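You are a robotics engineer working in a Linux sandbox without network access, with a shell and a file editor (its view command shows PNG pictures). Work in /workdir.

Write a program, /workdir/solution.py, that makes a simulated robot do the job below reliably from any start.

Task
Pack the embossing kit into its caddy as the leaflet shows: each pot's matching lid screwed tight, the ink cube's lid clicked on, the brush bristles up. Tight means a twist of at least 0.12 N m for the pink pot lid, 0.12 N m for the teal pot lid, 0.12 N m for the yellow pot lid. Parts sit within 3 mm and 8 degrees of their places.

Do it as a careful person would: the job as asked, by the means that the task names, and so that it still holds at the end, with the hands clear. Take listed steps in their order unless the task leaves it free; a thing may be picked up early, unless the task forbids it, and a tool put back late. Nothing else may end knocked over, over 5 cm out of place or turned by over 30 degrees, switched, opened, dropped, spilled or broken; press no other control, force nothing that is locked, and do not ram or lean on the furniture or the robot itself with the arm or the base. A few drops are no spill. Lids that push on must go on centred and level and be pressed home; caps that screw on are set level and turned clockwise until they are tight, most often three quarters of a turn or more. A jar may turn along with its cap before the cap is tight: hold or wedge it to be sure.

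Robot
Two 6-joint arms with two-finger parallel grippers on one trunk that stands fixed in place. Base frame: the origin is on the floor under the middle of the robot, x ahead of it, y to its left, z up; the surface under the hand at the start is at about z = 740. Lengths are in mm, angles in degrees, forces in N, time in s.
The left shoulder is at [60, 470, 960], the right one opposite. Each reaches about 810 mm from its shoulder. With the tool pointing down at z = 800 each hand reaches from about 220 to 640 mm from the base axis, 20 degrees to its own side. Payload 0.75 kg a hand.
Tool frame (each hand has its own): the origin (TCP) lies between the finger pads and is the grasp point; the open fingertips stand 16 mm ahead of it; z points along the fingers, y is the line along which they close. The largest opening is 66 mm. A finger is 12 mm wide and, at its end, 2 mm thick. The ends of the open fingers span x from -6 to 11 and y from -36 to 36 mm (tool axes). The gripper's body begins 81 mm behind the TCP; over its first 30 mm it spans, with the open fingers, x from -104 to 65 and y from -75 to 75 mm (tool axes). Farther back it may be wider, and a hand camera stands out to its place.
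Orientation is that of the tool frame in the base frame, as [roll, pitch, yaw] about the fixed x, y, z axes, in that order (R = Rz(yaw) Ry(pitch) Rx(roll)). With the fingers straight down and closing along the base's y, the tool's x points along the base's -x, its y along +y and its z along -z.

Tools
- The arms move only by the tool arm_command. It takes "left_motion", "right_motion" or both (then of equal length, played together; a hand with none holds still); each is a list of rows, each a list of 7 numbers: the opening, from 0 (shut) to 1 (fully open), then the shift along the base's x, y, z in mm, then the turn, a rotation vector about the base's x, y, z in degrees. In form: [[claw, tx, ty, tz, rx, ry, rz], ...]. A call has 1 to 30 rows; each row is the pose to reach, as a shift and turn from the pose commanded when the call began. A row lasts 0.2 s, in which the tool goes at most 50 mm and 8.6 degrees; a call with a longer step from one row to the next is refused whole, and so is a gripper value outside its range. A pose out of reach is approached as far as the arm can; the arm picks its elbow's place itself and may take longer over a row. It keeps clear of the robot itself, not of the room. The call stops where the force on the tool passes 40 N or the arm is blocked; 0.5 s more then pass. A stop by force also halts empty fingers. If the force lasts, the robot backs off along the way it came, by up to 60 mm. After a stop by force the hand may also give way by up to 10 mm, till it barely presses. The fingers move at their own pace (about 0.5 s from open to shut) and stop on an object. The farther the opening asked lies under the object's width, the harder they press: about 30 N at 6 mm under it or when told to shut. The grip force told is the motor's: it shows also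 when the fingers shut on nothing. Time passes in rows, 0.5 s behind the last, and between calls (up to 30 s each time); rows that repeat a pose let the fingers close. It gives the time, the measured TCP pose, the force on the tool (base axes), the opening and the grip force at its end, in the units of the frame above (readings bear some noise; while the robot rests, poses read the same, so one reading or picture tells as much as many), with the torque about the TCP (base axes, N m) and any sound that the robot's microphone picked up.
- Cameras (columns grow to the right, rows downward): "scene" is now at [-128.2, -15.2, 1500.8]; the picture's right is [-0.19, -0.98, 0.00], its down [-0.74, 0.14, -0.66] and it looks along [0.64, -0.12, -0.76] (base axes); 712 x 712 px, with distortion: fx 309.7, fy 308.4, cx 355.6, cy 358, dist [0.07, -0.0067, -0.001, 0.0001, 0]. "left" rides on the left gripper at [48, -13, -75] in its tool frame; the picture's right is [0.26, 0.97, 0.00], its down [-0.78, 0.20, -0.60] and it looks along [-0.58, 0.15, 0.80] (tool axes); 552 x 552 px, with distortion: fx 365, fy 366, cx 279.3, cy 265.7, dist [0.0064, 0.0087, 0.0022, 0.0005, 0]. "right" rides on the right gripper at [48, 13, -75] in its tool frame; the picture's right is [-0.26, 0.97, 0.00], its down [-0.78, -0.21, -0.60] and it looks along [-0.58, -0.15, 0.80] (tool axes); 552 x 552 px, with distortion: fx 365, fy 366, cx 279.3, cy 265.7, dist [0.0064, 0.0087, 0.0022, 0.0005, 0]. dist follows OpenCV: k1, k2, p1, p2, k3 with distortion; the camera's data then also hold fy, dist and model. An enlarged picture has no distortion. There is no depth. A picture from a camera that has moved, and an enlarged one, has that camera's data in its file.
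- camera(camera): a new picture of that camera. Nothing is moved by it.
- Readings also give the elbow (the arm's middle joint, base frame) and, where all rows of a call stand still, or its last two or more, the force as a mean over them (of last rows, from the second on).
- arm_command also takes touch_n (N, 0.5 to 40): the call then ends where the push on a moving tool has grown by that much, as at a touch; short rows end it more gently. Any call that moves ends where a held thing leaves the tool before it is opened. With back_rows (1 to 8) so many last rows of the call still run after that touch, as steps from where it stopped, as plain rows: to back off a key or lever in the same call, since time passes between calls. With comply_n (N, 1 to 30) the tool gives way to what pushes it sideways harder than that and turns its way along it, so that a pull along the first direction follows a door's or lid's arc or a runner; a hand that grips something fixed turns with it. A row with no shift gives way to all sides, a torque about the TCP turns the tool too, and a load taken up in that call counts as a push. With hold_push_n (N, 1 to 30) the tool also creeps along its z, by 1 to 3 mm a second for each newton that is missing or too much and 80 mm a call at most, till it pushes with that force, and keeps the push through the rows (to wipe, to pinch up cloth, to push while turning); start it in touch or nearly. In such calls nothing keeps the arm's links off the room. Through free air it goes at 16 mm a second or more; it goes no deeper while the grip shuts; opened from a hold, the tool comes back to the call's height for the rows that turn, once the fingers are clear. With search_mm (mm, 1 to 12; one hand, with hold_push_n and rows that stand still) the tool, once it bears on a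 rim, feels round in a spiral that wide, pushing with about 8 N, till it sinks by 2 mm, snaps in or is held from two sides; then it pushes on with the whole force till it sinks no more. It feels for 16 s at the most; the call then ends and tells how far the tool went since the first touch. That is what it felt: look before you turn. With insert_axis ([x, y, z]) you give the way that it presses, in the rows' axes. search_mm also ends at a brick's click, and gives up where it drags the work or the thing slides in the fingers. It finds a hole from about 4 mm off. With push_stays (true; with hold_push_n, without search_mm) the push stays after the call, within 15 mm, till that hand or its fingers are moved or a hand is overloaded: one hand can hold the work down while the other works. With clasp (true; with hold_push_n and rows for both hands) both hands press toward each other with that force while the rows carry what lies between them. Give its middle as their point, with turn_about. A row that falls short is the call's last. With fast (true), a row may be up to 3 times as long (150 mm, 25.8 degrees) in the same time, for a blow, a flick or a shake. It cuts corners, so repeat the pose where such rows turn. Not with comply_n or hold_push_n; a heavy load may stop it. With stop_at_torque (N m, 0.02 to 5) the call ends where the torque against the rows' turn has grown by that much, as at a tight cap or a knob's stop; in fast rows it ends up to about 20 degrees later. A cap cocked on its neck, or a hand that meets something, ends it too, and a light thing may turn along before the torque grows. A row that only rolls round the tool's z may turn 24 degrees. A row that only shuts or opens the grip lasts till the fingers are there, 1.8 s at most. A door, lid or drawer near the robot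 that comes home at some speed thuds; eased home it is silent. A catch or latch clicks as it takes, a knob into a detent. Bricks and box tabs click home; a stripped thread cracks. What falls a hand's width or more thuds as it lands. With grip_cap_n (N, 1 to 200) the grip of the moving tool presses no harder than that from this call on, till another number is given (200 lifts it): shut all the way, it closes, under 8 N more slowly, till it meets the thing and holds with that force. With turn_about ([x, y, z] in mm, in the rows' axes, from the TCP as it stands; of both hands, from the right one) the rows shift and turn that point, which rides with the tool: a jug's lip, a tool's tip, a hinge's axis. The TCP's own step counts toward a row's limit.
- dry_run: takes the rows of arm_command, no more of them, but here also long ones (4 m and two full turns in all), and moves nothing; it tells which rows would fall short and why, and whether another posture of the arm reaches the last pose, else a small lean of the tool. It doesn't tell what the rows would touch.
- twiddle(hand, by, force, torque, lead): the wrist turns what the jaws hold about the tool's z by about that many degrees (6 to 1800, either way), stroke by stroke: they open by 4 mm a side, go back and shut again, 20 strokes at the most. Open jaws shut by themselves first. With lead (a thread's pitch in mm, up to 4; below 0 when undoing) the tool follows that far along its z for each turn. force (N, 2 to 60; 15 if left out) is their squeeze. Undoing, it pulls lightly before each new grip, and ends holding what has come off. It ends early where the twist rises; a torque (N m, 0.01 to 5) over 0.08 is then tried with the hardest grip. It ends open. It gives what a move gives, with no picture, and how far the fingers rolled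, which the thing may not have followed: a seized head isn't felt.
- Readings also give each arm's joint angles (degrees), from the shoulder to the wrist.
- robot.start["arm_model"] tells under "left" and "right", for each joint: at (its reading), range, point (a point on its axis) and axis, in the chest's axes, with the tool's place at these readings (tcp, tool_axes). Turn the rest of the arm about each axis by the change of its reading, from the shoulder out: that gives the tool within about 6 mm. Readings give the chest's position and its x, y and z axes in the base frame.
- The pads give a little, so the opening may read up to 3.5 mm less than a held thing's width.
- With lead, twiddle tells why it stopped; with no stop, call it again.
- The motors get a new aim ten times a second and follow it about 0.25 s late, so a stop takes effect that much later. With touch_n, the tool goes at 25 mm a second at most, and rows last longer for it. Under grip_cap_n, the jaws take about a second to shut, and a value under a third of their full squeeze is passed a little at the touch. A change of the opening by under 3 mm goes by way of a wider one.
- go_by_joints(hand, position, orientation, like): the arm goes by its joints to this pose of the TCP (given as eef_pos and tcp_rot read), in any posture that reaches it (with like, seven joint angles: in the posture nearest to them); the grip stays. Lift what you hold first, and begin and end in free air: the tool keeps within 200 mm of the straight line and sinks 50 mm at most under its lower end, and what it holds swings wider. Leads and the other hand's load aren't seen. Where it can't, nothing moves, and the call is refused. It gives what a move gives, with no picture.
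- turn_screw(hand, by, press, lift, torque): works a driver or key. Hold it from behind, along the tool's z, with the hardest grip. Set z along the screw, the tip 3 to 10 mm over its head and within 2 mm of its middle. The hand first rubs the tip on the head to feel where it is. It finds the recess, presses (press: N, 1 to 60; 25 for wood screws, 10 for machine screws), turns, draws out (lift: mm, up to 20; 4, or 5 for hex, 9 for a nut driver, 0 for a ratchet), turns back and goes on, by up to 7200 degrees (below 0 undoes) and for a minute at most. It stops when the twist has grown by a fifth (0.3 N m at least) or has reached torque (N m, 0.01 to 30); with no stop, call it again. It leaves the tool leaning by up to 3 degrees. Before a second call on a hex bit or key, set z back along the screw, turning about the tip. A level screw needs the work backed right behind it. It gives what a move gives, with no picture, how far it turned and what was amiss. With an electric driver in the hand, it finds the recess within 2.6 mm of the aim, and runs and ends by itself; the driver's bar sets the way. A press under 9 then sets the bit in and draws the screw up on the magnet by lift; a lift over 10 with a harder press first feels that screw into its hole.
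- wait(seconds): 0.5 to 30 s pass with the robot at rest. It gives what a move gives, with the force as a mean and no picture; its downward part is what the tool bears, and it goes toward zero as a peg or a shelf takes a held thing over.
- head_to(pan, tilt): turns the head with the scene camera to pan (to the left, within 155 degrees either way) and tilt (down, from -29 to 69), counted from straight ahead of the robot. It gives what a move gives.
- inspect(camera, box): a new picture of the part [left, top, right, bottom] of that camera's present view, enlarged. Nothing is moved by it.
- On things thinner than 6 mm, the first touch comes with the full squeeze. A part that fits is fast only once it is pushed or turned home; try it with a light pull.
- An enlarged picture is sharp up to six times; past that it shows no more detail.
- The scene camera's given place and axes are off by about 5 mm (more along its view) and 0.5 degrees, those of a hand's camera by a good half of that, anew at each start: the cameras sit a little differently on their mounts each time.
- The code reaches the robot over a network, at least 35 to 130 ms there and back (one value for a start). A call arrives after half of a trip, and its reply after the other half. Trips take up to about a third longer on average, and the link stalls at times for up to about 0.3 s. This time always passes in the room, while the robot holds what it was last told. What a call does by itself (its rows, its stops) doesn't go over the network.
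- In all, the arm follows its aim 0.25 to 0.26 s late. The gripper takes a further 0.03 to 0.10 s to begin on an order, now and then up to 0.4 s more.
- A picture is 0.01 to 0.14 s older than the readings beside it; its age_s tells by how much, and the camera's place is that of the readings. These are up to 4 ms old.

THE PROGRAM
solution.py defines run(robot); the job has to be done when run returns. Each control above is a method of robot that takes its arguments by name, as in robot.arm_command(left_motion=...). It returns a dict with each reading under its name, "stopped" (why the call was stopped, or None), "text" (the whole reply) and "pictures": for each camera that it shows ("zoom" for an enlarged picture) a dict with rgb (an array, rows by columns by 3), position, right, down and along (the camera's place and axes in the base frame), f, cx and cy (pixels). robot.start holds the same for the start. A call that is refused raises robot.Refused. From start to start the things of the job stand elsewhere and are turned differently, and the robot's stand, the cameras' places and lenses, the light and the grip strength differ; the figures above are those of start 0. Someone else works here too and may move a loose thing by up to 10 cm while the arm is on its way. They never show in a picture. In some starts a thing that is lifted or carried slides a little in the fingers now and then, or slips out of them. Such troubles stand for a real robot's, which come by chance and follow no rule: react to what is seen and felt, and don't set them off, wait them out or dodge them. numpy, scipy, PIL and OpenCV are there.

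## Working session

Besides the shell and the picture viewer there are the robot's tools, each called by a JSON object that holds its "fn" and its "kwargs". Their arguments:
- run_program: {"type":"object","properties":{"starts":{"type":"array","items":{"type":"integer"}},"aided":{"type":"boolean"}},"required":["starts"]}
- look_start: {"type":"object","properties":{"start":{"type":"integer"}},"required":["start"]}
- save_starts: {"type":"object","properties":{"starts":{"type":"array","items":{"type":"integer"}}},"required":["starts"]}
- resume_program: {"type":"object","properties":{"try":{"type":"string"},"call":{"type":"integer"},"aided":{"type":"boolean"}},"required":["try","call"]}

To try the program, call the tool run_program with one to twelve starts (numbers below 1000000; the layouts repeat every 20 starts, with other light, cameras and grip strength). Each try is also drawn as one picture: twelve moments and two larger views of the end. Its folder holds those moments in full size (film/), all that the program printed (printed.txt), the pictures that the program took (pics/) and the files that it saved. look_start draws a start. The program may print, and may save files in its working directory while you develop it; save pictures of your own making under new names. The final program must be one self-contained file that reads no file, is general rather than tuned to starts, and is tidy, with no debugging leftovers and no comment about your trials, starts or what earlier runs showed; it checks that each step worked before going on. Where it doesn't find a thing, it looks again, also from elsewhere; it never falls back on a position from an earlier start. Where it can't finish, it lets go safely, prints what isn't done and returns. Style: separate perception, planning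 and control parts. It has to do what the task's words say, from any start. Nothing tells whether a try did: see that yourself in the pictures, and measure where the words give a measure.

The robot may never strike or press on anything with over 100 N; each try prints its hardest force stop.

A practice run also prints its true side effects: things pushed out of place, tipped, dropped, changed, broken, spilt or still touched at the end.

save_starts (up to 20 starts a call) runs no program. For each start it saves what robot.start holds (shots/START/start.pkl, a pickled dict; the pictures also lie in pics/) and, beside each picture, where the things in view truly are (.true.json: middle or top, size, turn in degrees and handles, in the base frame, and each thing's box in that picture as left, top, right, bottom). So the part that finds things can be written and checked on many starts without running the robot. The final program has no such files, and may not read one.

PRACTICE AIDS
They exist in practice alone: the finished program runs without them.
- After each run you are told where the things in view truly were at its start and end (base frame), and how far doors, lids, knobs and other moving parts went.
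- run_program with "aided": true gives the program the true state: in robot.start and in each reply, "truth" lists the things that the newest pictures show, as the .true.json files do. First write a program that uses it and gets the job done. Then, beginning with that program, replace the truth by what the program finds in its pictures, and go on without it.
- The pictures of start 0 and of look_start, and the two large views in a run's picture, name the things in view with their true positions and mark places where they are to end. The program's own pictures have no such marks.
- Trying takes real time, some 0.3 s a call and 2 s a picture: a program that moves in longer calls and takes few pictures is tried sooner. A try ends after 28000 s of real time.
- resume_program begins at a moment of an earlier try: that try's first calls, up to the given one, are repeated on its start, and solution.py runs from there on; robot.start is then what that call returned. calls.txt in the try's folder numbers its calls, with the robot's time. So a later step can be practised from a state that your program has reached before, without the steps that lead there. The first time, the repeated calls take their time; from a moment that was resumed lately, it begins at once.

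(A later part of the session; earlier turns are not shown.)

{"fn": "run_program", "kwargs": {"starts": [60,62,64,66,70,73], "aided": true}}

```text
start 60: the program ran to its end; ended at 2135 s after 1490 calls; force stops 0; side effects: none; picture: runs/048_start60/film.png
truly, at the start (base frame, mm): kit caddy middle [472.0, -134.0, 760.0], turned 99.0 degrees; pink powder pot middle [307.0, 110.0, 773.0], turned -56.0 degrees; teal powder pot middle [303.0, -217.0, 773.0], turned -38.0 degrees; yellow powder pot middle [448.0, 270.0, 760.0], turned 178.0 degrees; mini ink cube middle [299.0, -58.0, 763.0], turned -96.0 degrees; dusting brush middle [419.0, -449.0, 803.0], turned 90.0 degrees; pink pot lid middle [359.0, -332.0, 755.0], turned 106.0 degrees; teal pot lid middle [488.0, -438.0, 755.0], turned 179.0 degrees; yellow pot lid middle [495.0, 22.0, 755.0], turned -12.0 degrees; ink cube lid middle [341.0, -436.0, 755.0], turned 53.0 degrees; brush stand middle [419.0, -449.0, 760.0], turned -90.0 degrees; embossing kit project board middle [404.0, -134.0, 744.0], turned -90.0 degrees; embossing kit leaflet middle [704.0, -85.0, 873.0], turned -85.0 degrees; teal t-shirt middle [609.0, -628.0, 776.0], its own corners (two of the hem, then the upper outer ends) [[605.0, -549.0, 745.0], [613.0, -621.0, 745.0], [511.0, -677.0, 745.0], [686.0, -573.0, 745.0]], the middle of its top edge [586.0, -712.0, 749.0], 20% lying open; shirt basket middle [600.0, -625.0, 765.0], turned -180.0 degrees
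truly, at the end (base frame, mm): kit caddy middle [472.0, -130.0, 760.0], turned 99.0 degrees; pink powder pot middle [453.0, -204.0, 780.0], turned -130.0 degrees; teal powder pot middle [442.0, -135.0, 780.0], turned -42.0 degrees; yellow powder pot middle [431.0, -66.0, 780.0], turned -100.0 degrees; mini ink cube middle [300.0, -58.0, 763.0], turned -96.0 degrees; dusting brush middle [419.0, -449.0, 803.0], turned 90.0 degrees; pink pot lid middle [512.0, -334.0, 755.0], turned 23.0 degrees; teal pot lid middle [518.0, -433.0, 755.0], turned -9.0 degrees; yellow pot lid middle [495.0, 22.0, 755.0], turned -12.0 degrees; ink cube lid middle [341.0, -436.0, 755.0], turned 53.0 degrees; brush stand middle [419.0, -449.0, 760.0], turned -90.0 degrees
injected pink pot
Setback: the pink pot is not between the fingers
injected pink lid
Setback: the pink lid is not between the fingers
Setback: the pink lid does not go in
Setback: the pink lid does not go in
Setback: the pink lid does not go in
Setback: the pink lid does not go in
Setback: the pink lid does not go in
Setback: the pink lid does not go in
Setback: the pink lid does not go in
Setback: the pink lid does not go in
Setback: the pink lid does not go in
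Setback: the pink lid does not go in
Setback: the pink lid does not go in
Setback: the pink lid does not go in
Setback: the pink lid does not go in
Setback: the pink lid does not go in
Setback: the pink lid does not go in
Setback: the pink lid does not go in
Setback: the pink lid does not go in
Setback: the pink lid does not go in
Setback: the pink lid does not go in
Setback: the pink lid does not go in
Setback: the pink lid does not go in
Setback: the pink lid does not go in
Setback: the pink lid does not go in
Setback: the pink lid does not go in
Setback: the pink lid does not go in
Setback: the pink lid does not go in
Setback: the pink lid does not go in
Setback: the pink lid does not go in
Setback: the pink lid does not go in
Setback: the pink lid does not go in
Setback: the pink lid does not go in
Setback: the pink lid does not go in
Setback: the pink lid does not go in
injected teal lid
Setback: the teal lid is not between the fingers
Setback: the teal lid does not go in
Setback: the teal lid does not go in
Setback: the teal lid does not go in
Setback: the teal lid does not go in
Not done: pink lid, teal lid, yellow lid, ink cube, ink cube lid, brush.
calls 1490 clock 2135.3 cpu 144

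start 62: the program ran to its end; ended at 1278 s after 704 calls; force stops 0; side effects: none; picture: runs/048_start62/film.png
truly, at the start (base frame, mm): kit caddy middle [483.0, -167.0, 760.0], turned 81.0 degrees; pink powder pot middle [276.0, -46.0, 773.0], turned -147.0 degrees; teal powder pot middle [457.0, 7.0, 773.0], turned -83.0 degrees; yellow powder pot middle [532.0, 113.0, 773.0], turned -118.0 degrees; mini ink cube middle [422.0, 119.0, 763.0], turned -54.0 degrees; dusting brush middle [420.0, -490.0, 803.0], turned 90.0 degrees; pink pot lid middle [503.0, -464.0, 755.0], turned -14.0 degrees; teal pot lid middle [310.0, -156.0, 755.0], turned -25.0 degrees; yellow pot lid middle [299.0, -291.0, 755.0], turned -78.0 degrees; ink cube lid middle [288.0, -471.0, 755.0], turned 103.0 degrees; embossing kit project board middle [405.0, -175.0, 744.0], turned -90.0 degrees; brush stand middle [420.0, -490.0, 760.0], turned -90.0 degrees; embossing kit leaflet middle [711.0, -164.0, 873.0], turned -82.0 degrees
truly, at the end (base frame, mm): kit caddy middle [484.0, -162.0, 760.0], turned 81.0 degrees; pink powder pot middle [442.0, -227.0, 780.0], turned 123.0 degrees; teal powder pot middle [453.0, -157.0, 780.0], turned 162.0 degrees; yellow powder pot middle [465.0, -89.0, 780.0], turned -169.0 degrees; mini ink cube middle [511.0, -202.0, 770.0], turned -99.0 degrees; dusting brush middle [528.0, -98.0, 805.0], turned 51.0 degrees; pink pot lid middle [442.0, -227.0, 801.0], turned -132.0 degrees; teal pot lid middle [453.0, -157.0, 801.0], turned -178.0 degrees; yellow pot lid middle [465.0, -89.0, 801.0], turned 34.0 degrees; ink cube lid middle [511.0, -202.0, 784.0], turned 171.0 degrees; brush stand middle [419.0, -491.0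, 760.0], turned -90.0 degrees; embossing kit project board middle [405.0, -175.0, 744.0], turned -90.0 degrees
The kit is packed.
calls 704 clock 1277.7 cpu 65

start 64: the program ran to its end; ended at 1493 s after 838 calls; force stops 0; side effects: none; picture: runs/048_start64/film.png
truly, at the start (base frame, mm): kit caddy middle [389.0, 7.0, 760.0], turned -18.0 degrees; pink powder pot middle [346.0, 259.0, 773.0], turned 163.0 degrees; teal powder pot middle [358.0, 142.0, 773.0], turned 0.0 degrees; yellow powder pot middle [467.0, 197.0, 773.0], turned -110.0 degrees; mini ink cube middle [554.0, -46.0, 763.0], turned 76.0 degrees; dusting brush middle [464.0, -339.0, 803.0], turned 92.0 degrees; pink pot lid middle [551.0, 33.0, 755.0], turned -102.0 degrees; teal pot lid middle [574.0, -119.0, 755.0], turned -108.0 degrees; yellow pot lid middle [369.0, -168.0, 755.0], turned 82.0 degrees; ink cube lid middle [331.0, -293.0, 755.0], turned -100.0 degrees; brush stand middle [464.0, -339.0, 760.0], turned -88.0 degrees; embossing kit project board middle [436.0, -25.0, 744.0], turned -88.0 degrees; embossing kit leaflet middle [744.0, -95.0, 873.0], turned -87.0 degrees
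truly, at the end (base frame, mm): kit caddy middle [386.0, 6.0, 760.0], turned -18.0 degrees; pink powder pot middle [330.0, 57.0, 780.0], turned 60.0 degrees; teal powder pot middle [396.0, 36.0, 780.0], turned -102.0 degrees; yellow powder pot middle [462.0, 14.0, 780.0], turned 131.0 degrees; mini ink cube middle [342.0, -15.0, 770.0], turned -108.0 degrees; dusting brush middle [442.0, -47.0, 805.0], turned -177.0 degrees; pink pot lid middle [330.0, 57.0, 801.0], turned 8.0 degrees; teal pot lid middle [396.0, 36.0, 801.0], turned 82.0 degrees; yellow pot lid middle [462.0, 14.0, 801.0], turned -21.0 degrees; ink cube lid middle [342.0, -15.0, 784.0], turned 72.0 degrees; brush stand middle [462.0, -339.0, 760.0], turned -88.0 degrees
injected yellow lid
Setback: the yellow lid is not between the fingers
injected ink cube
Setback: the ink cube is not between the fingers
injected ink cube lid
Setback: the ink cube lid is not between the fingers
injected brush
Setback: the brush is not between the fingers
The kit is packed.
calls 838 clock 1492.1 cpu 76

start 66: the program ran to its end; ended at 1537 s after 866 calls; force stops 0; side effects: none; picture: runs/048_start66/film.png
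truly, at the start (base frame, mm): kit caddy middle [532.0, -90.0, 760.0], turned 106.0 degrees; pink powder pot middle [496.0, 233.0, 773.0], turned -97.0 degrees; teal powder pot middle [394.0, -41.0, 773.0], turned -9.0 degrees; yellow powder pot middle [622.0, 186.0, 773.0], turned -110.0 degrees; mini ink cube middle [508.0, 160.0, 763.0], turned -107.0 degrees; dusting brush middle [488.0, -436.0, 803.0], turned 88.0 degrees; pink pot lid middle [524.0, -354.0, 755.0], turned -118.0 degrees; teal pot lid middle [405.0, -462.0, 755.0], turned -41.0 degrees; yellow pot lid middle [580.0, -437.0, 755.0], turned -155.0 degrees; ink cube lid middle [381.0, -269.0, 755.0], turned -168.0 degrees; embossing kit project board middle [486.0, -120.0, 744.0], turned -92.0 degrees; brush stand middle [488.0, -436.0, 760.0], turned -92.0 degrees; embossing kit leaflet middle [772.0, -53.0, 873.0], turned -89.0 degrees
truly, at the end (base frame, mm): kit caddy middle [530.0, -87.0, 760.0], turned 105.0 degrees; pink powder pot middle [518.0, -163.0, 780.0], turned 93.0 degrees; teal powder pot middle [500.0, -96.0, 780.0], turned -115.0 degrees; yellow powder pot middle [482.0, -28.0, 780.0], turned 125.0 degrees; mini ink cube middle [571.0, -114.0, 770.0], turned 105.0 degrees; dusting brush middle [375.0, -176.0, 757.0], turned -148.0 degrees; pink pot lid middle [518.0, -163.0, 801.0], turned 74.0 degrees; teal pot lid middle [500.0, -96.0, 801.0], turned 78.0 degrees; yellow pot lid middle [482.0, -28.0, 801.0], turned 70.0 degrees; ink cube lid middle [571.0, -114.0, 784.0], turned -75.0 degrees; brush stand middle [486.0, -437.0, 760.0], turned -92.0 degrees
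injected ink cube
injected brush
Setback: the brush is not between the fingers
Setback: no hand can get at the brush
Setback: no hand can get at the brush
Setback: the brush is not where it was
Setback: the brush is not where it was
Setback: the hand has no room at the brush
Setback: the hand has no room at the brush
Setback: the hand has no room at the brush
Setback: the hand has no room at the brush
Setback: the hand has no room at the brush
Setback: the hand has no room at the brush
Not done: brush.
calls 866 clock 1536.6 cpu 99

start 70: the program ran to its end; ended at 2311 s after 1468 calls; force stops 0; side effects: none; picture: runs/048_start70/film.png
truly, at the start (base frame, mm): kit caddy middle [488.0, 63.0, 760.0], turned -110.0 degrees; pink powder pot middle [311.0, 185.0, 773.0], turned 157.0 degrees; teal powder pot middle [540.0, 349.0, 769.0], turned -69.0 degrees; yellow powder pot middle [508.0, 246.0, 773.0], turned -163.0 degrees; mini ink cube middle [417.0, 294.0, 763.0], turned 17.0 degrees; dusting brush middle [432.0, -338.0, 803.0], turned 87.0 degrees; pink pot lid middle [579.0, -309.0, 752.0], turned 132.0 degrees; teal pot lid middle [319.0, -13.0, 755.0], turned -51.0 degrees; yellow pot lid middle [323.0, -184.0, 755.0], turned -21.0 degrees; ink cube lid middle [309.0, -101.0, 755.0], turned -59.0 degrees; embossing kit project board middle [432.0, -22.0, 744.0], turned -93.0 degrees; brush stand middle [432.0, -338.0, 760.0], turned -93.0 degrees
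truly, at the end (base frame, mm): kit caddy middle [487.0, 64.0, 760.0], turned -110.0 degrees; pink powder pot middle [541.0, 119.0, 780.0], turned 26.0 degrees; teal powder pot middle [516.0, 53.0, 780.0], turned 83.0 degrees; yellow powder pot middle [493.0, -12.0, 780.0], turned 118.0 degrees; mini ink cube middle [417.0, 294.0, 763.0], turned 17.0 degrees; dusting brush middle [432.0, -337.0, 803.0], turned 87.0 degrees; pink pot lid middle [541.0, 119.0, 801.0], turned 23.0 degrees; teal pot lid middle [516.0, 53.0, 801.0], turned 80.0 degrees; yellow pot lid middle [517.0, -165.0, 755.0], turned -5.0 degrees; ink cube lid middle [309.0, -101.0, 755.0], turned -59.0 degrees; brush stand middle [432.0, -337.0, 760.0], turned -93.0 degrees
Setback: the pink pot is not where it was
injected pink lid
Setback: the pink lid is not between the fingers
injected yellow lid
Setback: the yellow lid is not between the fingers
Setback: the yellow lid does not go in
Setback: the yellow lid does not go in
Setback: the yellow lid does not go in
Setback: the yellow lid does not go in
Setback: the yellow lid does not go in
Setback: the yellow lid does not go in
Setback: the yellow lid does not go in
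Setback: the yellow lid does not go in
Setback: the yellow lid does not go in
Setback: the yellow lid does not go in
Setback: the yellow lid does not go in
Setback: the yellow lid does not go in
Setback: the yellow lid does not go in
Setback: the yellow lid does not go in
Setback: the yellow lid does not go in
Setback: the yellow lid does not go in
Setback: the yellow lid does not go in
Setback: the yellow lid does not go in
Setback: the yellow lid does not go in
Setback: the yellow lid does not go in
Setback: the yellow lid does not go in
Setback: the yellow lid does not go in
Setback: the yellow lid does not go in
Setback: the yellow lid does not go in
Setback: the yellow lid does not go in
Setback: the yellow lid does not go in
Setback: the yellow lid does not go in
Setback: the yellow lid does not go in
Setback: the yellow lid does not go in
Setback: the yellow lid does not go in
Not done: yellow lid, ink cube, ink cube lid, brush.
calls 1468 clock 2311.2 cpu 122

start 73: the program ran to its end; ended at 1118 s after 618 calls; force stops 0; side effects: none; picture: runs/048_start73/film.png
truly, at the start (base frame, mm): kit caddy middle [392.0, -27.0, 760.0], turned 63.0 degrees; pink powder pot middle [340.0, 238.0, 773.0], turned 127.0 degrees; teal powder pot middle [540.0, 236.0, 773.0], turned -179.0 degrees; yellow powder pot middle [556.0, 323.0, 773.0], turned 79.0 degrees; mini ink cube middle [329.0, 176.0, 763.0], turned 87.0 degrees; dusting brush middle [455.0, -346.0, 803.0], turned 90.0 degrees; pink pot lid middle [540.0, -58.0, 755.0], turned 98.0 degrees; teal pot lid middle [599.0, -297.0, 753.0], turned 22.0 degrees; yellow pot lid middle [322.0, -259.0, 755.0], turned 35.0 degrees; ink cube lid middle [450.0, -260.0, 755.0], turned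 -169.0 degrees; embossing kit project board middle [439.0, -32.0, 744.0], turned -90.0 degrees; brush stand middle [455.0, -346.0, 760.0], turned -90.0 degrees
truly, at the end (base frame, mm): kit caddy middle [390.0, -25.0, 760.0], turned 63.0 degrees; pink powder pot middle [330.0, -73.0, 780.0], turned 114.0 degrees; teal powder pot middle [362.0, -11.0, 780.0], turned 64.0 degrees; yellow powder pot middle [394.0, 52.0, 780.0], turned -60.0 degrees; mini ink cube middle [403.0, -72.0, 770.0], turned 152.0 degrees; dusting brush middle [451.0, 22.0, 805.0], turned -179.0 degrees; pink pot lid middle [330.0, -73.0, 801.0], turned -109.0 degrees; teal pot lid middle [362.0, -11.0, 801.0], turned -132.0 degrees; yellow pot lid middle [394.0, 52.0, 801.0], turned 94.0 degrees; ink cube lid middle [450.0, -260.0, 755.0], turned -169.0 degrees; brush stand middle [456.0, -345.0, 760.0], turned -90.0 degrees
injected teal pot
Setback: the teal pot is not between the fingers
injected yellow pot
Setback: the yellow pot is not between the fingers
injected teal lid
Setback: the teal lid is not between the fingers
injected yellow lid
injected ink cube
Setback: the ink cube is not between the fingers
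Setback: no hand can get at the ink cube
Setback: no hand can get at the ink cube
Setback: no hand can get at the ink cube
Setback: no hand can get at the ink cube
Setback: no hand can get at the ink cube
Setback: no hand can get at the ink cube
Setback: no hand can get at the ink cube
Setback: no hand can get at the ink cube
Setback: no hand can get at the ink cube
Setback: no hand can get at the ink cube
Setback: no hand can get at the ink cube
Not done: ink cube, ink cube lid.
calls 618 clock 1117.7 cpu 75
```

```bash
cd /workdir && wc -l src/*.py && cat build.py
```

```text
   72 src/a_base.py
   94 src/b_kin.py
  307 src/c_shapes.py
  274 src/d_views.py
  273 src/e_eyes.py
  117 src/f_hand.py
  230 src/g_plan.py
  169 src/h_arm.py
  375 src/i_job.py
 1911 total
"""build.py final | dev [steps=N] [resume=TRY:CALL] [extra=file]"""
import sys,glob,base64
s=''.join(open(f).read() for f in sorted(glob.glob('src/*.py')))
if sys.argv[1]=='dev':
    s+=open('dev.py').read()
    for a in sys.argv[2:]:
        k,v=a.split('=')
        if k=='steps': s+=f'G.stop_steps={v}\n'
        if k=='resume':
            t,c=v.split(':'); s+=f'G.resume={base64.b64encode(open(f"runs/{t}/state_{c}.pkl","rb").read())!r}\n'
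        if k=='extra': s+=open(v).read()
compile(s,'solution.py','exec'); open('solution.py','w').write(s); print(len(s.splitlines()),'lines')
```

```bash
cd /workdir && cat src/i_job.py
```

```text
# ---------------------------------------------------------------- control: what a hand does

LIFT = 24
TIGHT = 0.125       # N m
THREAD = 450        # degrees that run a lid down its thread
LIGHTLY, FIRMLY = 11, 22        # N on a lid, to run it down and at the least to tighten it
TIPS_APART = 32     # the opening with which both fingertips bear on a lid


def is_run_down(lid):
    """Whether a screw lid has been turned along its whole thread, and seen to sink accordingly."""
    return lid.turned >= THREAD and lid.heights[0] - lid.heights[-1] > (2.6 if lid.turned < THREAD + 120 else 1.3)


class Hand:
    """Takes, sets down and fastens parts, guided by its own camera."""

    def __init__(self, robot, world, side):
        self.world, self.arm = world, Arm(robot, side)
        self.camera, self.reach = HandCamera(robot, world, self.arm.model), Reach(world, self.arm.model)
        self.load = self.origin = None      # what it holds, and the tool's pose in which it took that
        self.misses = self.blanks = 0       # how often in a row a load has not gone in, and a look has failed
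        self.calibrated = False
        self.firmly = FIRMLY + 4

    def go(self, joints):
        arm, berth = self.arm, BERTH + SAG * bool(self.load) if self.calibrated else 35
        if not arm.anchored:
            arm.anchor()
        arm.travel(self.reach.path(arm.joints, joints, max(arm.gap, arm.opening), self.load, berth))

    def park(self):
        self.arm.opening = OPENING
        if np.abs(self.arm.joints - self.reach.parked).max() > 8:
            self.go(self.reach.parked)

    def look(self):
        """Take a picture, and see in it how the load lies in the fingers by now."""
        self.camera.look(self.arm.gap)
        if self.load:
            self.check_grip(self.load.part)
            self.load = self.load._replace(grasp=self.camera.grasp_on(self.load), cost=0.0)

    def grips(self, part):
        return -5 < self.arm.gap - part.width < 2.5

    def check_grip(self, part):
        if not self.grips(part):
            raise Setback(f"the {part.name} is not between the fingers")

    def calibrate(self):
        """Look at the caddy in several postures, to learn how the readings differ from the truth."""
        self.camera.sightings, seen = [], 0
        self.camera.refit()
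        for joints in itertools.islice(self.reach.lookouts(self.world.caddy.frame[:3, 3], 280), 12):
            self.go(joints)
            self.look()
            seen += self.camera.calibrate()
            if seen == 6:
                break
        if seen - self.camera.drop_outliers() < 4:
            raise Setback(f"the {self.arm.side} hand's views of the caddy don't agree")

    def inspect(self, thing, tool, point):
        """Measure a thing from nearby, with the hand turned as it will be there; after a failure, from elsewhere."""
        self.go(self.reach.viewpoint(tool, point, (0, 45, -45, 90, -90)[self.blanks % 5], self.arm.gap, self.load))
        self.look()
        self.blanks += 1
        self.camera.measure(thing, self.load, 8 * self.blanks)
        self.blanks = 0

    def posture(self, hold, frame, give, near=None):
        cost, tool = self.reach.posture(hold, frame, give * 1.3, near)
        if cost == np.inf:
            raise Setback(f"the hand has no room at the {hold.part.name}")
        return tool

    def come_down(self, goal, spot, opening):
        """Bring the fingers down to a pose, minding a spot between them; tells that spot in the tool frame."""
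        arm, point = self.arm, apply(inverse(goal), spot)
        arm.opening = opening
        self.go(self.reach.joints(raised(goal, 14)))
        arm.home_in(goal, point, 0.8)
        if arm.lower(goal, point) > 4:
            raise Setback("the fingers meet something on their way down")
        return point

    def let_go(self, part):
        self.load = None
        self.arm.relax()
        if self.arm.opening == 0:
            self.arm.grip(part.width + SLACK)
        self.arm.glide(PADS, way_up(self.arm.tool) * 20, 6)
        if part is self.world.cube_lid:
            part.fastened = self.arm.clicked

    def pick(self, hold):
        part, arm, expected = hold.part, self.arm, hold.part.frame
        goal = self.posture(hold, part.frame, TAKING)
        self.inspect(part, goal, apply(part.frame, part.grip))
        if self.world.sits(part) or lean(inverse(expected) @ part.frame) > 15:
            raise Setback(f"the {part.name} does not lie as it seemed")
        self.come_down(self.posture(hold, part.frame, TAKING, goal), apply(part.frame, part.grip), part.width + SLACK)
        arm.grip(0)
        self.check_grip(part)
        self.load = hold._replace(grasp=inverse(squared_up(inverse(arm.tool) @ part.frame, part)))
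        self.origin = arm.tool
        part.frame, part.turned, part.heights = None, 0, []
        arm.glide(PADS, Z * LIFT, 5)
        self.look()

    def hover(self, rest, goal, height):
        """Hold the load above a pose, however it has slid in the fingers; tells the tool's pose down there."""
        for _ in range(4):
            grasp = self.load.grasp
            goal = self.posture(self.load, rest, LEAVING, goal)
            self.go(self.reach.joints(raised(goal, height)))
            self.look()
            if np.linalg.norm(step_between(grasp, self.load.grasp)) < 3:
                return goal @ inverse(grasp) @ self.load.grasp
        raise Setback(f"the {self.load.part.name} keeps sliding in the fingers")

    def insert(self, goal):
        """Lower the load into a pose and seat a lid there; tells whether it went in."""
        arm, part = self.arm, self.load.part
        foot, depth = apply(inverse(self.load.grasp), part.foot), min(part.entry - 3, 5)
        arm.lower(goal, foot, part.entry + 5)
        arm.home_in(goal, foot, 0.4)
        arm.clicked = False
        if arm.lower(goal, foot) > depth and not arm.clicked:
            arm.rub(goal, foot, 2)
            if arm.lower(goal, foot) > depth and not arm.clicked:
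                return False
        if part.under:
            with contextlib.suppress(Setback):
                arm.press(foot, 4)
        return True

    def put(self, rest=None):
        """Set the load down in a pose, or else in its place, which is measured first."""
        world, part = self.world, self.load.part
        goal = self.posture(self.load, world.place_of(part) if rest is None else rest, LEAVING)
        if rest is None:
            self.inspect(part.under or world.caddy, goal, apply(world.place_of(part), part.foot + Z * part.entry))
            rest = part.under.frame @ pose(part.place - part.under.place) if part.under else world.place_of(part)
        goal = self.hover(rest, goal, part.entry + 10)
        # After a miss the aim varies along the line of sight, where the camera judges least well.
        if not self.insert(nudged(goal, np.cross(goal[:3, 1], Z) * (0, -1.5, 1.5)[self.misses % 3])):
            self.misses += 1
            raise Setback(f"the {part.name} does not go in")
        part.frame, self.misses = rest, 0
        self.let_go(part)

    def go_back(self):
        self.go(self.reach.joints(raised(self.origin, LIFT)))

    def put_back(self):
        """Set a load down where it was taken from."""
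        if self.load:
            self.go_back()
            with contextlib.suppress(Setback):
                self.arm.home_in(self.origin, PADS, 0.4)
            self.arm.lower(self.origin, PADS)
            self.let_go(self.load.part)

    def click_on(self, hold):
        """Press the ink cube's lid home with the fingertips."""
        lid, arm = hold.part, self.arm
        goal = self.posture(hold, lid.frame, 0)
        self.inspect(lid, goal, lid.frame[:3, 3])
        arm.clicked = False
        goal = self.posture(hold, lid.frame, 0, goal)
        tips = self.come_down(goal, apply(lid.frame, -lid.foot), TIPS_APART)
        arm.press(tips, 14)
        if not arm.clicked:
            arm.rub(goal, tips, 2)
            arm.press(tips, 20)
        self.let_go(lid)
        if not lid.fastened:
            raise Setback(f"the {lid.name} has not clicked")

    def lid_height(self, lid, stroke):
        self.arm.opening = OPENING
        self.inspect(lid, stroke.tools[0], lid.frame[:3, 3])
        return lid.frame[2, 3]

    def turn_lid(self, lid, tools, force, **options):
        """Turn a screw lid with the fingertips pressed on its top; tells whether a torque has stopped it."""
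        tools = on_lid(lid, tools)
        tips = self.come_down(tools[0], lid.frame[:3, 3] - lid.foot, TIPS_APART)
        path = np.array([self.reach.joints(tool) for tool in tools])
        stopped = self.arm.twist(tips, force, path - path[0] + self.arm.joints, **options)
        self.let_go(lid)
        return stopped

    def run_down(self, lid, stroke):
        """Turn a screw lid lightly to the end of its thread."""
        limit = max(lid.turned, THREAD) + 180
        while lid.turned < limit:
            lid.heights.append(self.lid_height(lid, stroke))
            if is_run_down(lid):
                return
            tools = stroke.tools[:(THREAD - lid.turned if lid.turned < THREAD else 60) // STRIDE + 1]
            self.turn_lid(lid, tools, LIGHTLY)
            lid.turned += STRIDE * (len(tools) - 1)
        raise Setback(f"the {lid.name} does not run down its thread")

    def turn_firmly(self, lid, stroke, **options):
        try:
            return self.turn_lid(lid, stroke.tools, self.firmly, **options)
        except Setback as stop:
            self.firmly = max(self.firmly - 2 * ("force" in str(stop)), FIRMLY)
            raise

    def tighten(self, lid, stroke):
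        """Screw a lid tight. The pressure on it wedges the pot against the floor of its well.

        Pot and fingers then slip only beyond the twist that is asked for. Where the joints' friction hides
        that twist, three full strokes in which the lid sinks no further therefore stand for it.
        """
        heights = []
        for options in ({}, *[{"stop_at_torque": TIGHT}] * 8):
            heights.append(self.lid_height(lid, stroke))
            if len(heights) > 3 and heights[-4] - heights[-1] < 0.45 or self.turn_firmly(lid, stroke, **options):
                lid.fastened = True
                return
        raise Setback(f"the {lid.name} does not get tight")

    def recover(self):
        """Get clear of whatever the hand is at, keeping a load that is still well held."""
        arm = self.arm
        if self.load and not self.grips(self.load.part):
            self.load = None
        if self.reach.room([arm.tool], self.reach.balls(arm.gap, self.load)).min() < BERTH:
            arm.relax()
            if not self.load and arm.opening == 0:
                arm.grip(min(arm.gap + SLACK, OPENING))
            arm.glide(PADS, way_up(arm.tool) * 25, 6)


# ---------------------------------------------------------------- control: the job

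class Job:
    """Packs part after part, in the leaflet's order, with a new look at the table before each step."""

    MOST_STEPS = 12     # for one part

    def __init__(self, robot):
        self.robot, self.world = robot, World()
        self.head = HeadCamera(robot, self.world)
        self.hands = [Hand(robot, self.world, side) for side in ("left", "right")]
        self.hand_of = {hand.reach: hand for hand in self.hands}
        self.steps = Counter()

    def undone(self):
        return [part for part in self.world.parts if not self.world.sits(part) or part.under and not part.fastened]

    def next_part(self):
        undone = self.undone()
        return next((part for part in undone
                     if self.steps[part] < self.MOST_STEPS and part.under not in undone and not part.fastened), None)

    def take_stock(self):
        for hand in self.hands:
            hand.park()
        try:
            if self.world.caddy.frame is None:
                self.head.look_round()
            self.head.survey()
        except Setback:
            self.head.turn_aside()
            raise

    def calibrate(self, hand):
        before = self.world.caddy.frame
        hand.calibrate()
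        self.take_stock()
        if np.linalg.norm(step_between(before, self.world.caddy.frame)) > 2:
            raise Setback(f"the caddy has moved while the {hand.arm.side} hand looked at it")
        hand.calibrated = True

    def hunt(self, part):
        """Look for a part with the hands' cameras, from all round the board."""
        for x, y in grid((0, 170, -170), (0, 250, -250, 450, -450)):
            point = self.world.board.frame[:3, 3] + [x, y, 0]
            hand, other = self.hands[::1 if point[1] > 0 else -1]
            for joints in itertools.islice(hand.reach.lookouts(point, 350), 1):
                other.park()
                hand.go(joints)
                hand.look()
                part.frame = find(self.world, hand.camera.clear_view(), part)
                if part.frame is not None:
                    return hand.park()
        self.steps[part] += self.MOST_STEPS // 2
        raise Setback(f"the {part.name} is nowhere to be seen")

    def carry(self, part):
        """Bring a part to its place, or to a spot from where the next move can."""
        holds = usable(all_holds(part, self.hand_of), part.frame, TAKING)
        if not holds:
            raise Setback(f"no hand can get at the {part.name}")
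        hold, rest = route(self.world, self.hand_of, holds)
        hand = self.hand_of[hold.reach]
        hand.pick(hold)
        hand.put(rest)

    def carry_on(self, hand):
        """Try again to set down a load; after two tries it is put aside, to be gripped afresh."""
        self.steps[hand] += 1
        if self.steps[hand] > 4:
            return hand.put_back()
        hand.go_back()
        with contextlib.suppress(Setback):      # the arm may hide the caddy
            self.head.find_caddy(self.head.look_closely())
        hand.look()
        hand.put(route(self.world, self.hand_of, [hand.load], self.steps[hand] <= 2)[1])

    def fasten(self, lid):
        if lid.round:
            plan, act = (Reach.firm_strokes, Hand.tighten) if is_run_down(lid) else (Reach.long_strokes, Hand.run_down)
            strokes = [stroke for reach in self.hand_of for stroke in plan(reach, lid)]
            for stroke in sorted(strokes, key=lambda stroke: stroke.cost):
                return act(self.hand_of[stroke.reach], lid, stroke)
        else:
            holds = [Hold(lid, reach, touch_at(lid, pitch)) for reach in self.hand_of for pitch in range(-50, 60, 10)]
            for hold in usable(holds, lid.frame, 0):
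                return self.hand_of[hold.reach].click_on(hold)
        raise Setback(f"no hand can fasten the {lid.name}")

    def step(self):
        """Do the next thing there is to do; tells whether there was one."""
        for hand in self.hands:
            hand.recover()
            if hand.load:
                self.carry_on(hand)
                return True
            self.steps[hand] = 0
        self.take_stock()
        for hand in self.hands:
            if not hand.calibrated:
                self.calibrate(hand)
        part = self.next_part()
        if part:
            self.steps[part] += 1
            if part.frame is None:
                self.hunt(part)
            if not self.world.sits(part):
                self.carry(part)
            elif part.under:
                self.fasten(part)
        return part is not None

    def attempt(self, action):
        """What an action tells; True after a setback."""
        try:
            return action()
        except (Setback, self.robot.Refused) as setback:
            print(f"Setback: {setback}")
            return True

    def run(self):
        for _ in range(self.MOST_STEPS * len(self.world.parts)):
            if not self.attempt(self.step):
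                break
        for hand in self.hands:
            for action in (hand.recover, hand.put_back, hand.park):
                self.attempt(action)
        undone = ", ".join(part.name for part in self.undone())
        print(f"Not done: {undone}." if undone else "The kit is packed.")


def run(robot):
    Job(robot).run()
```

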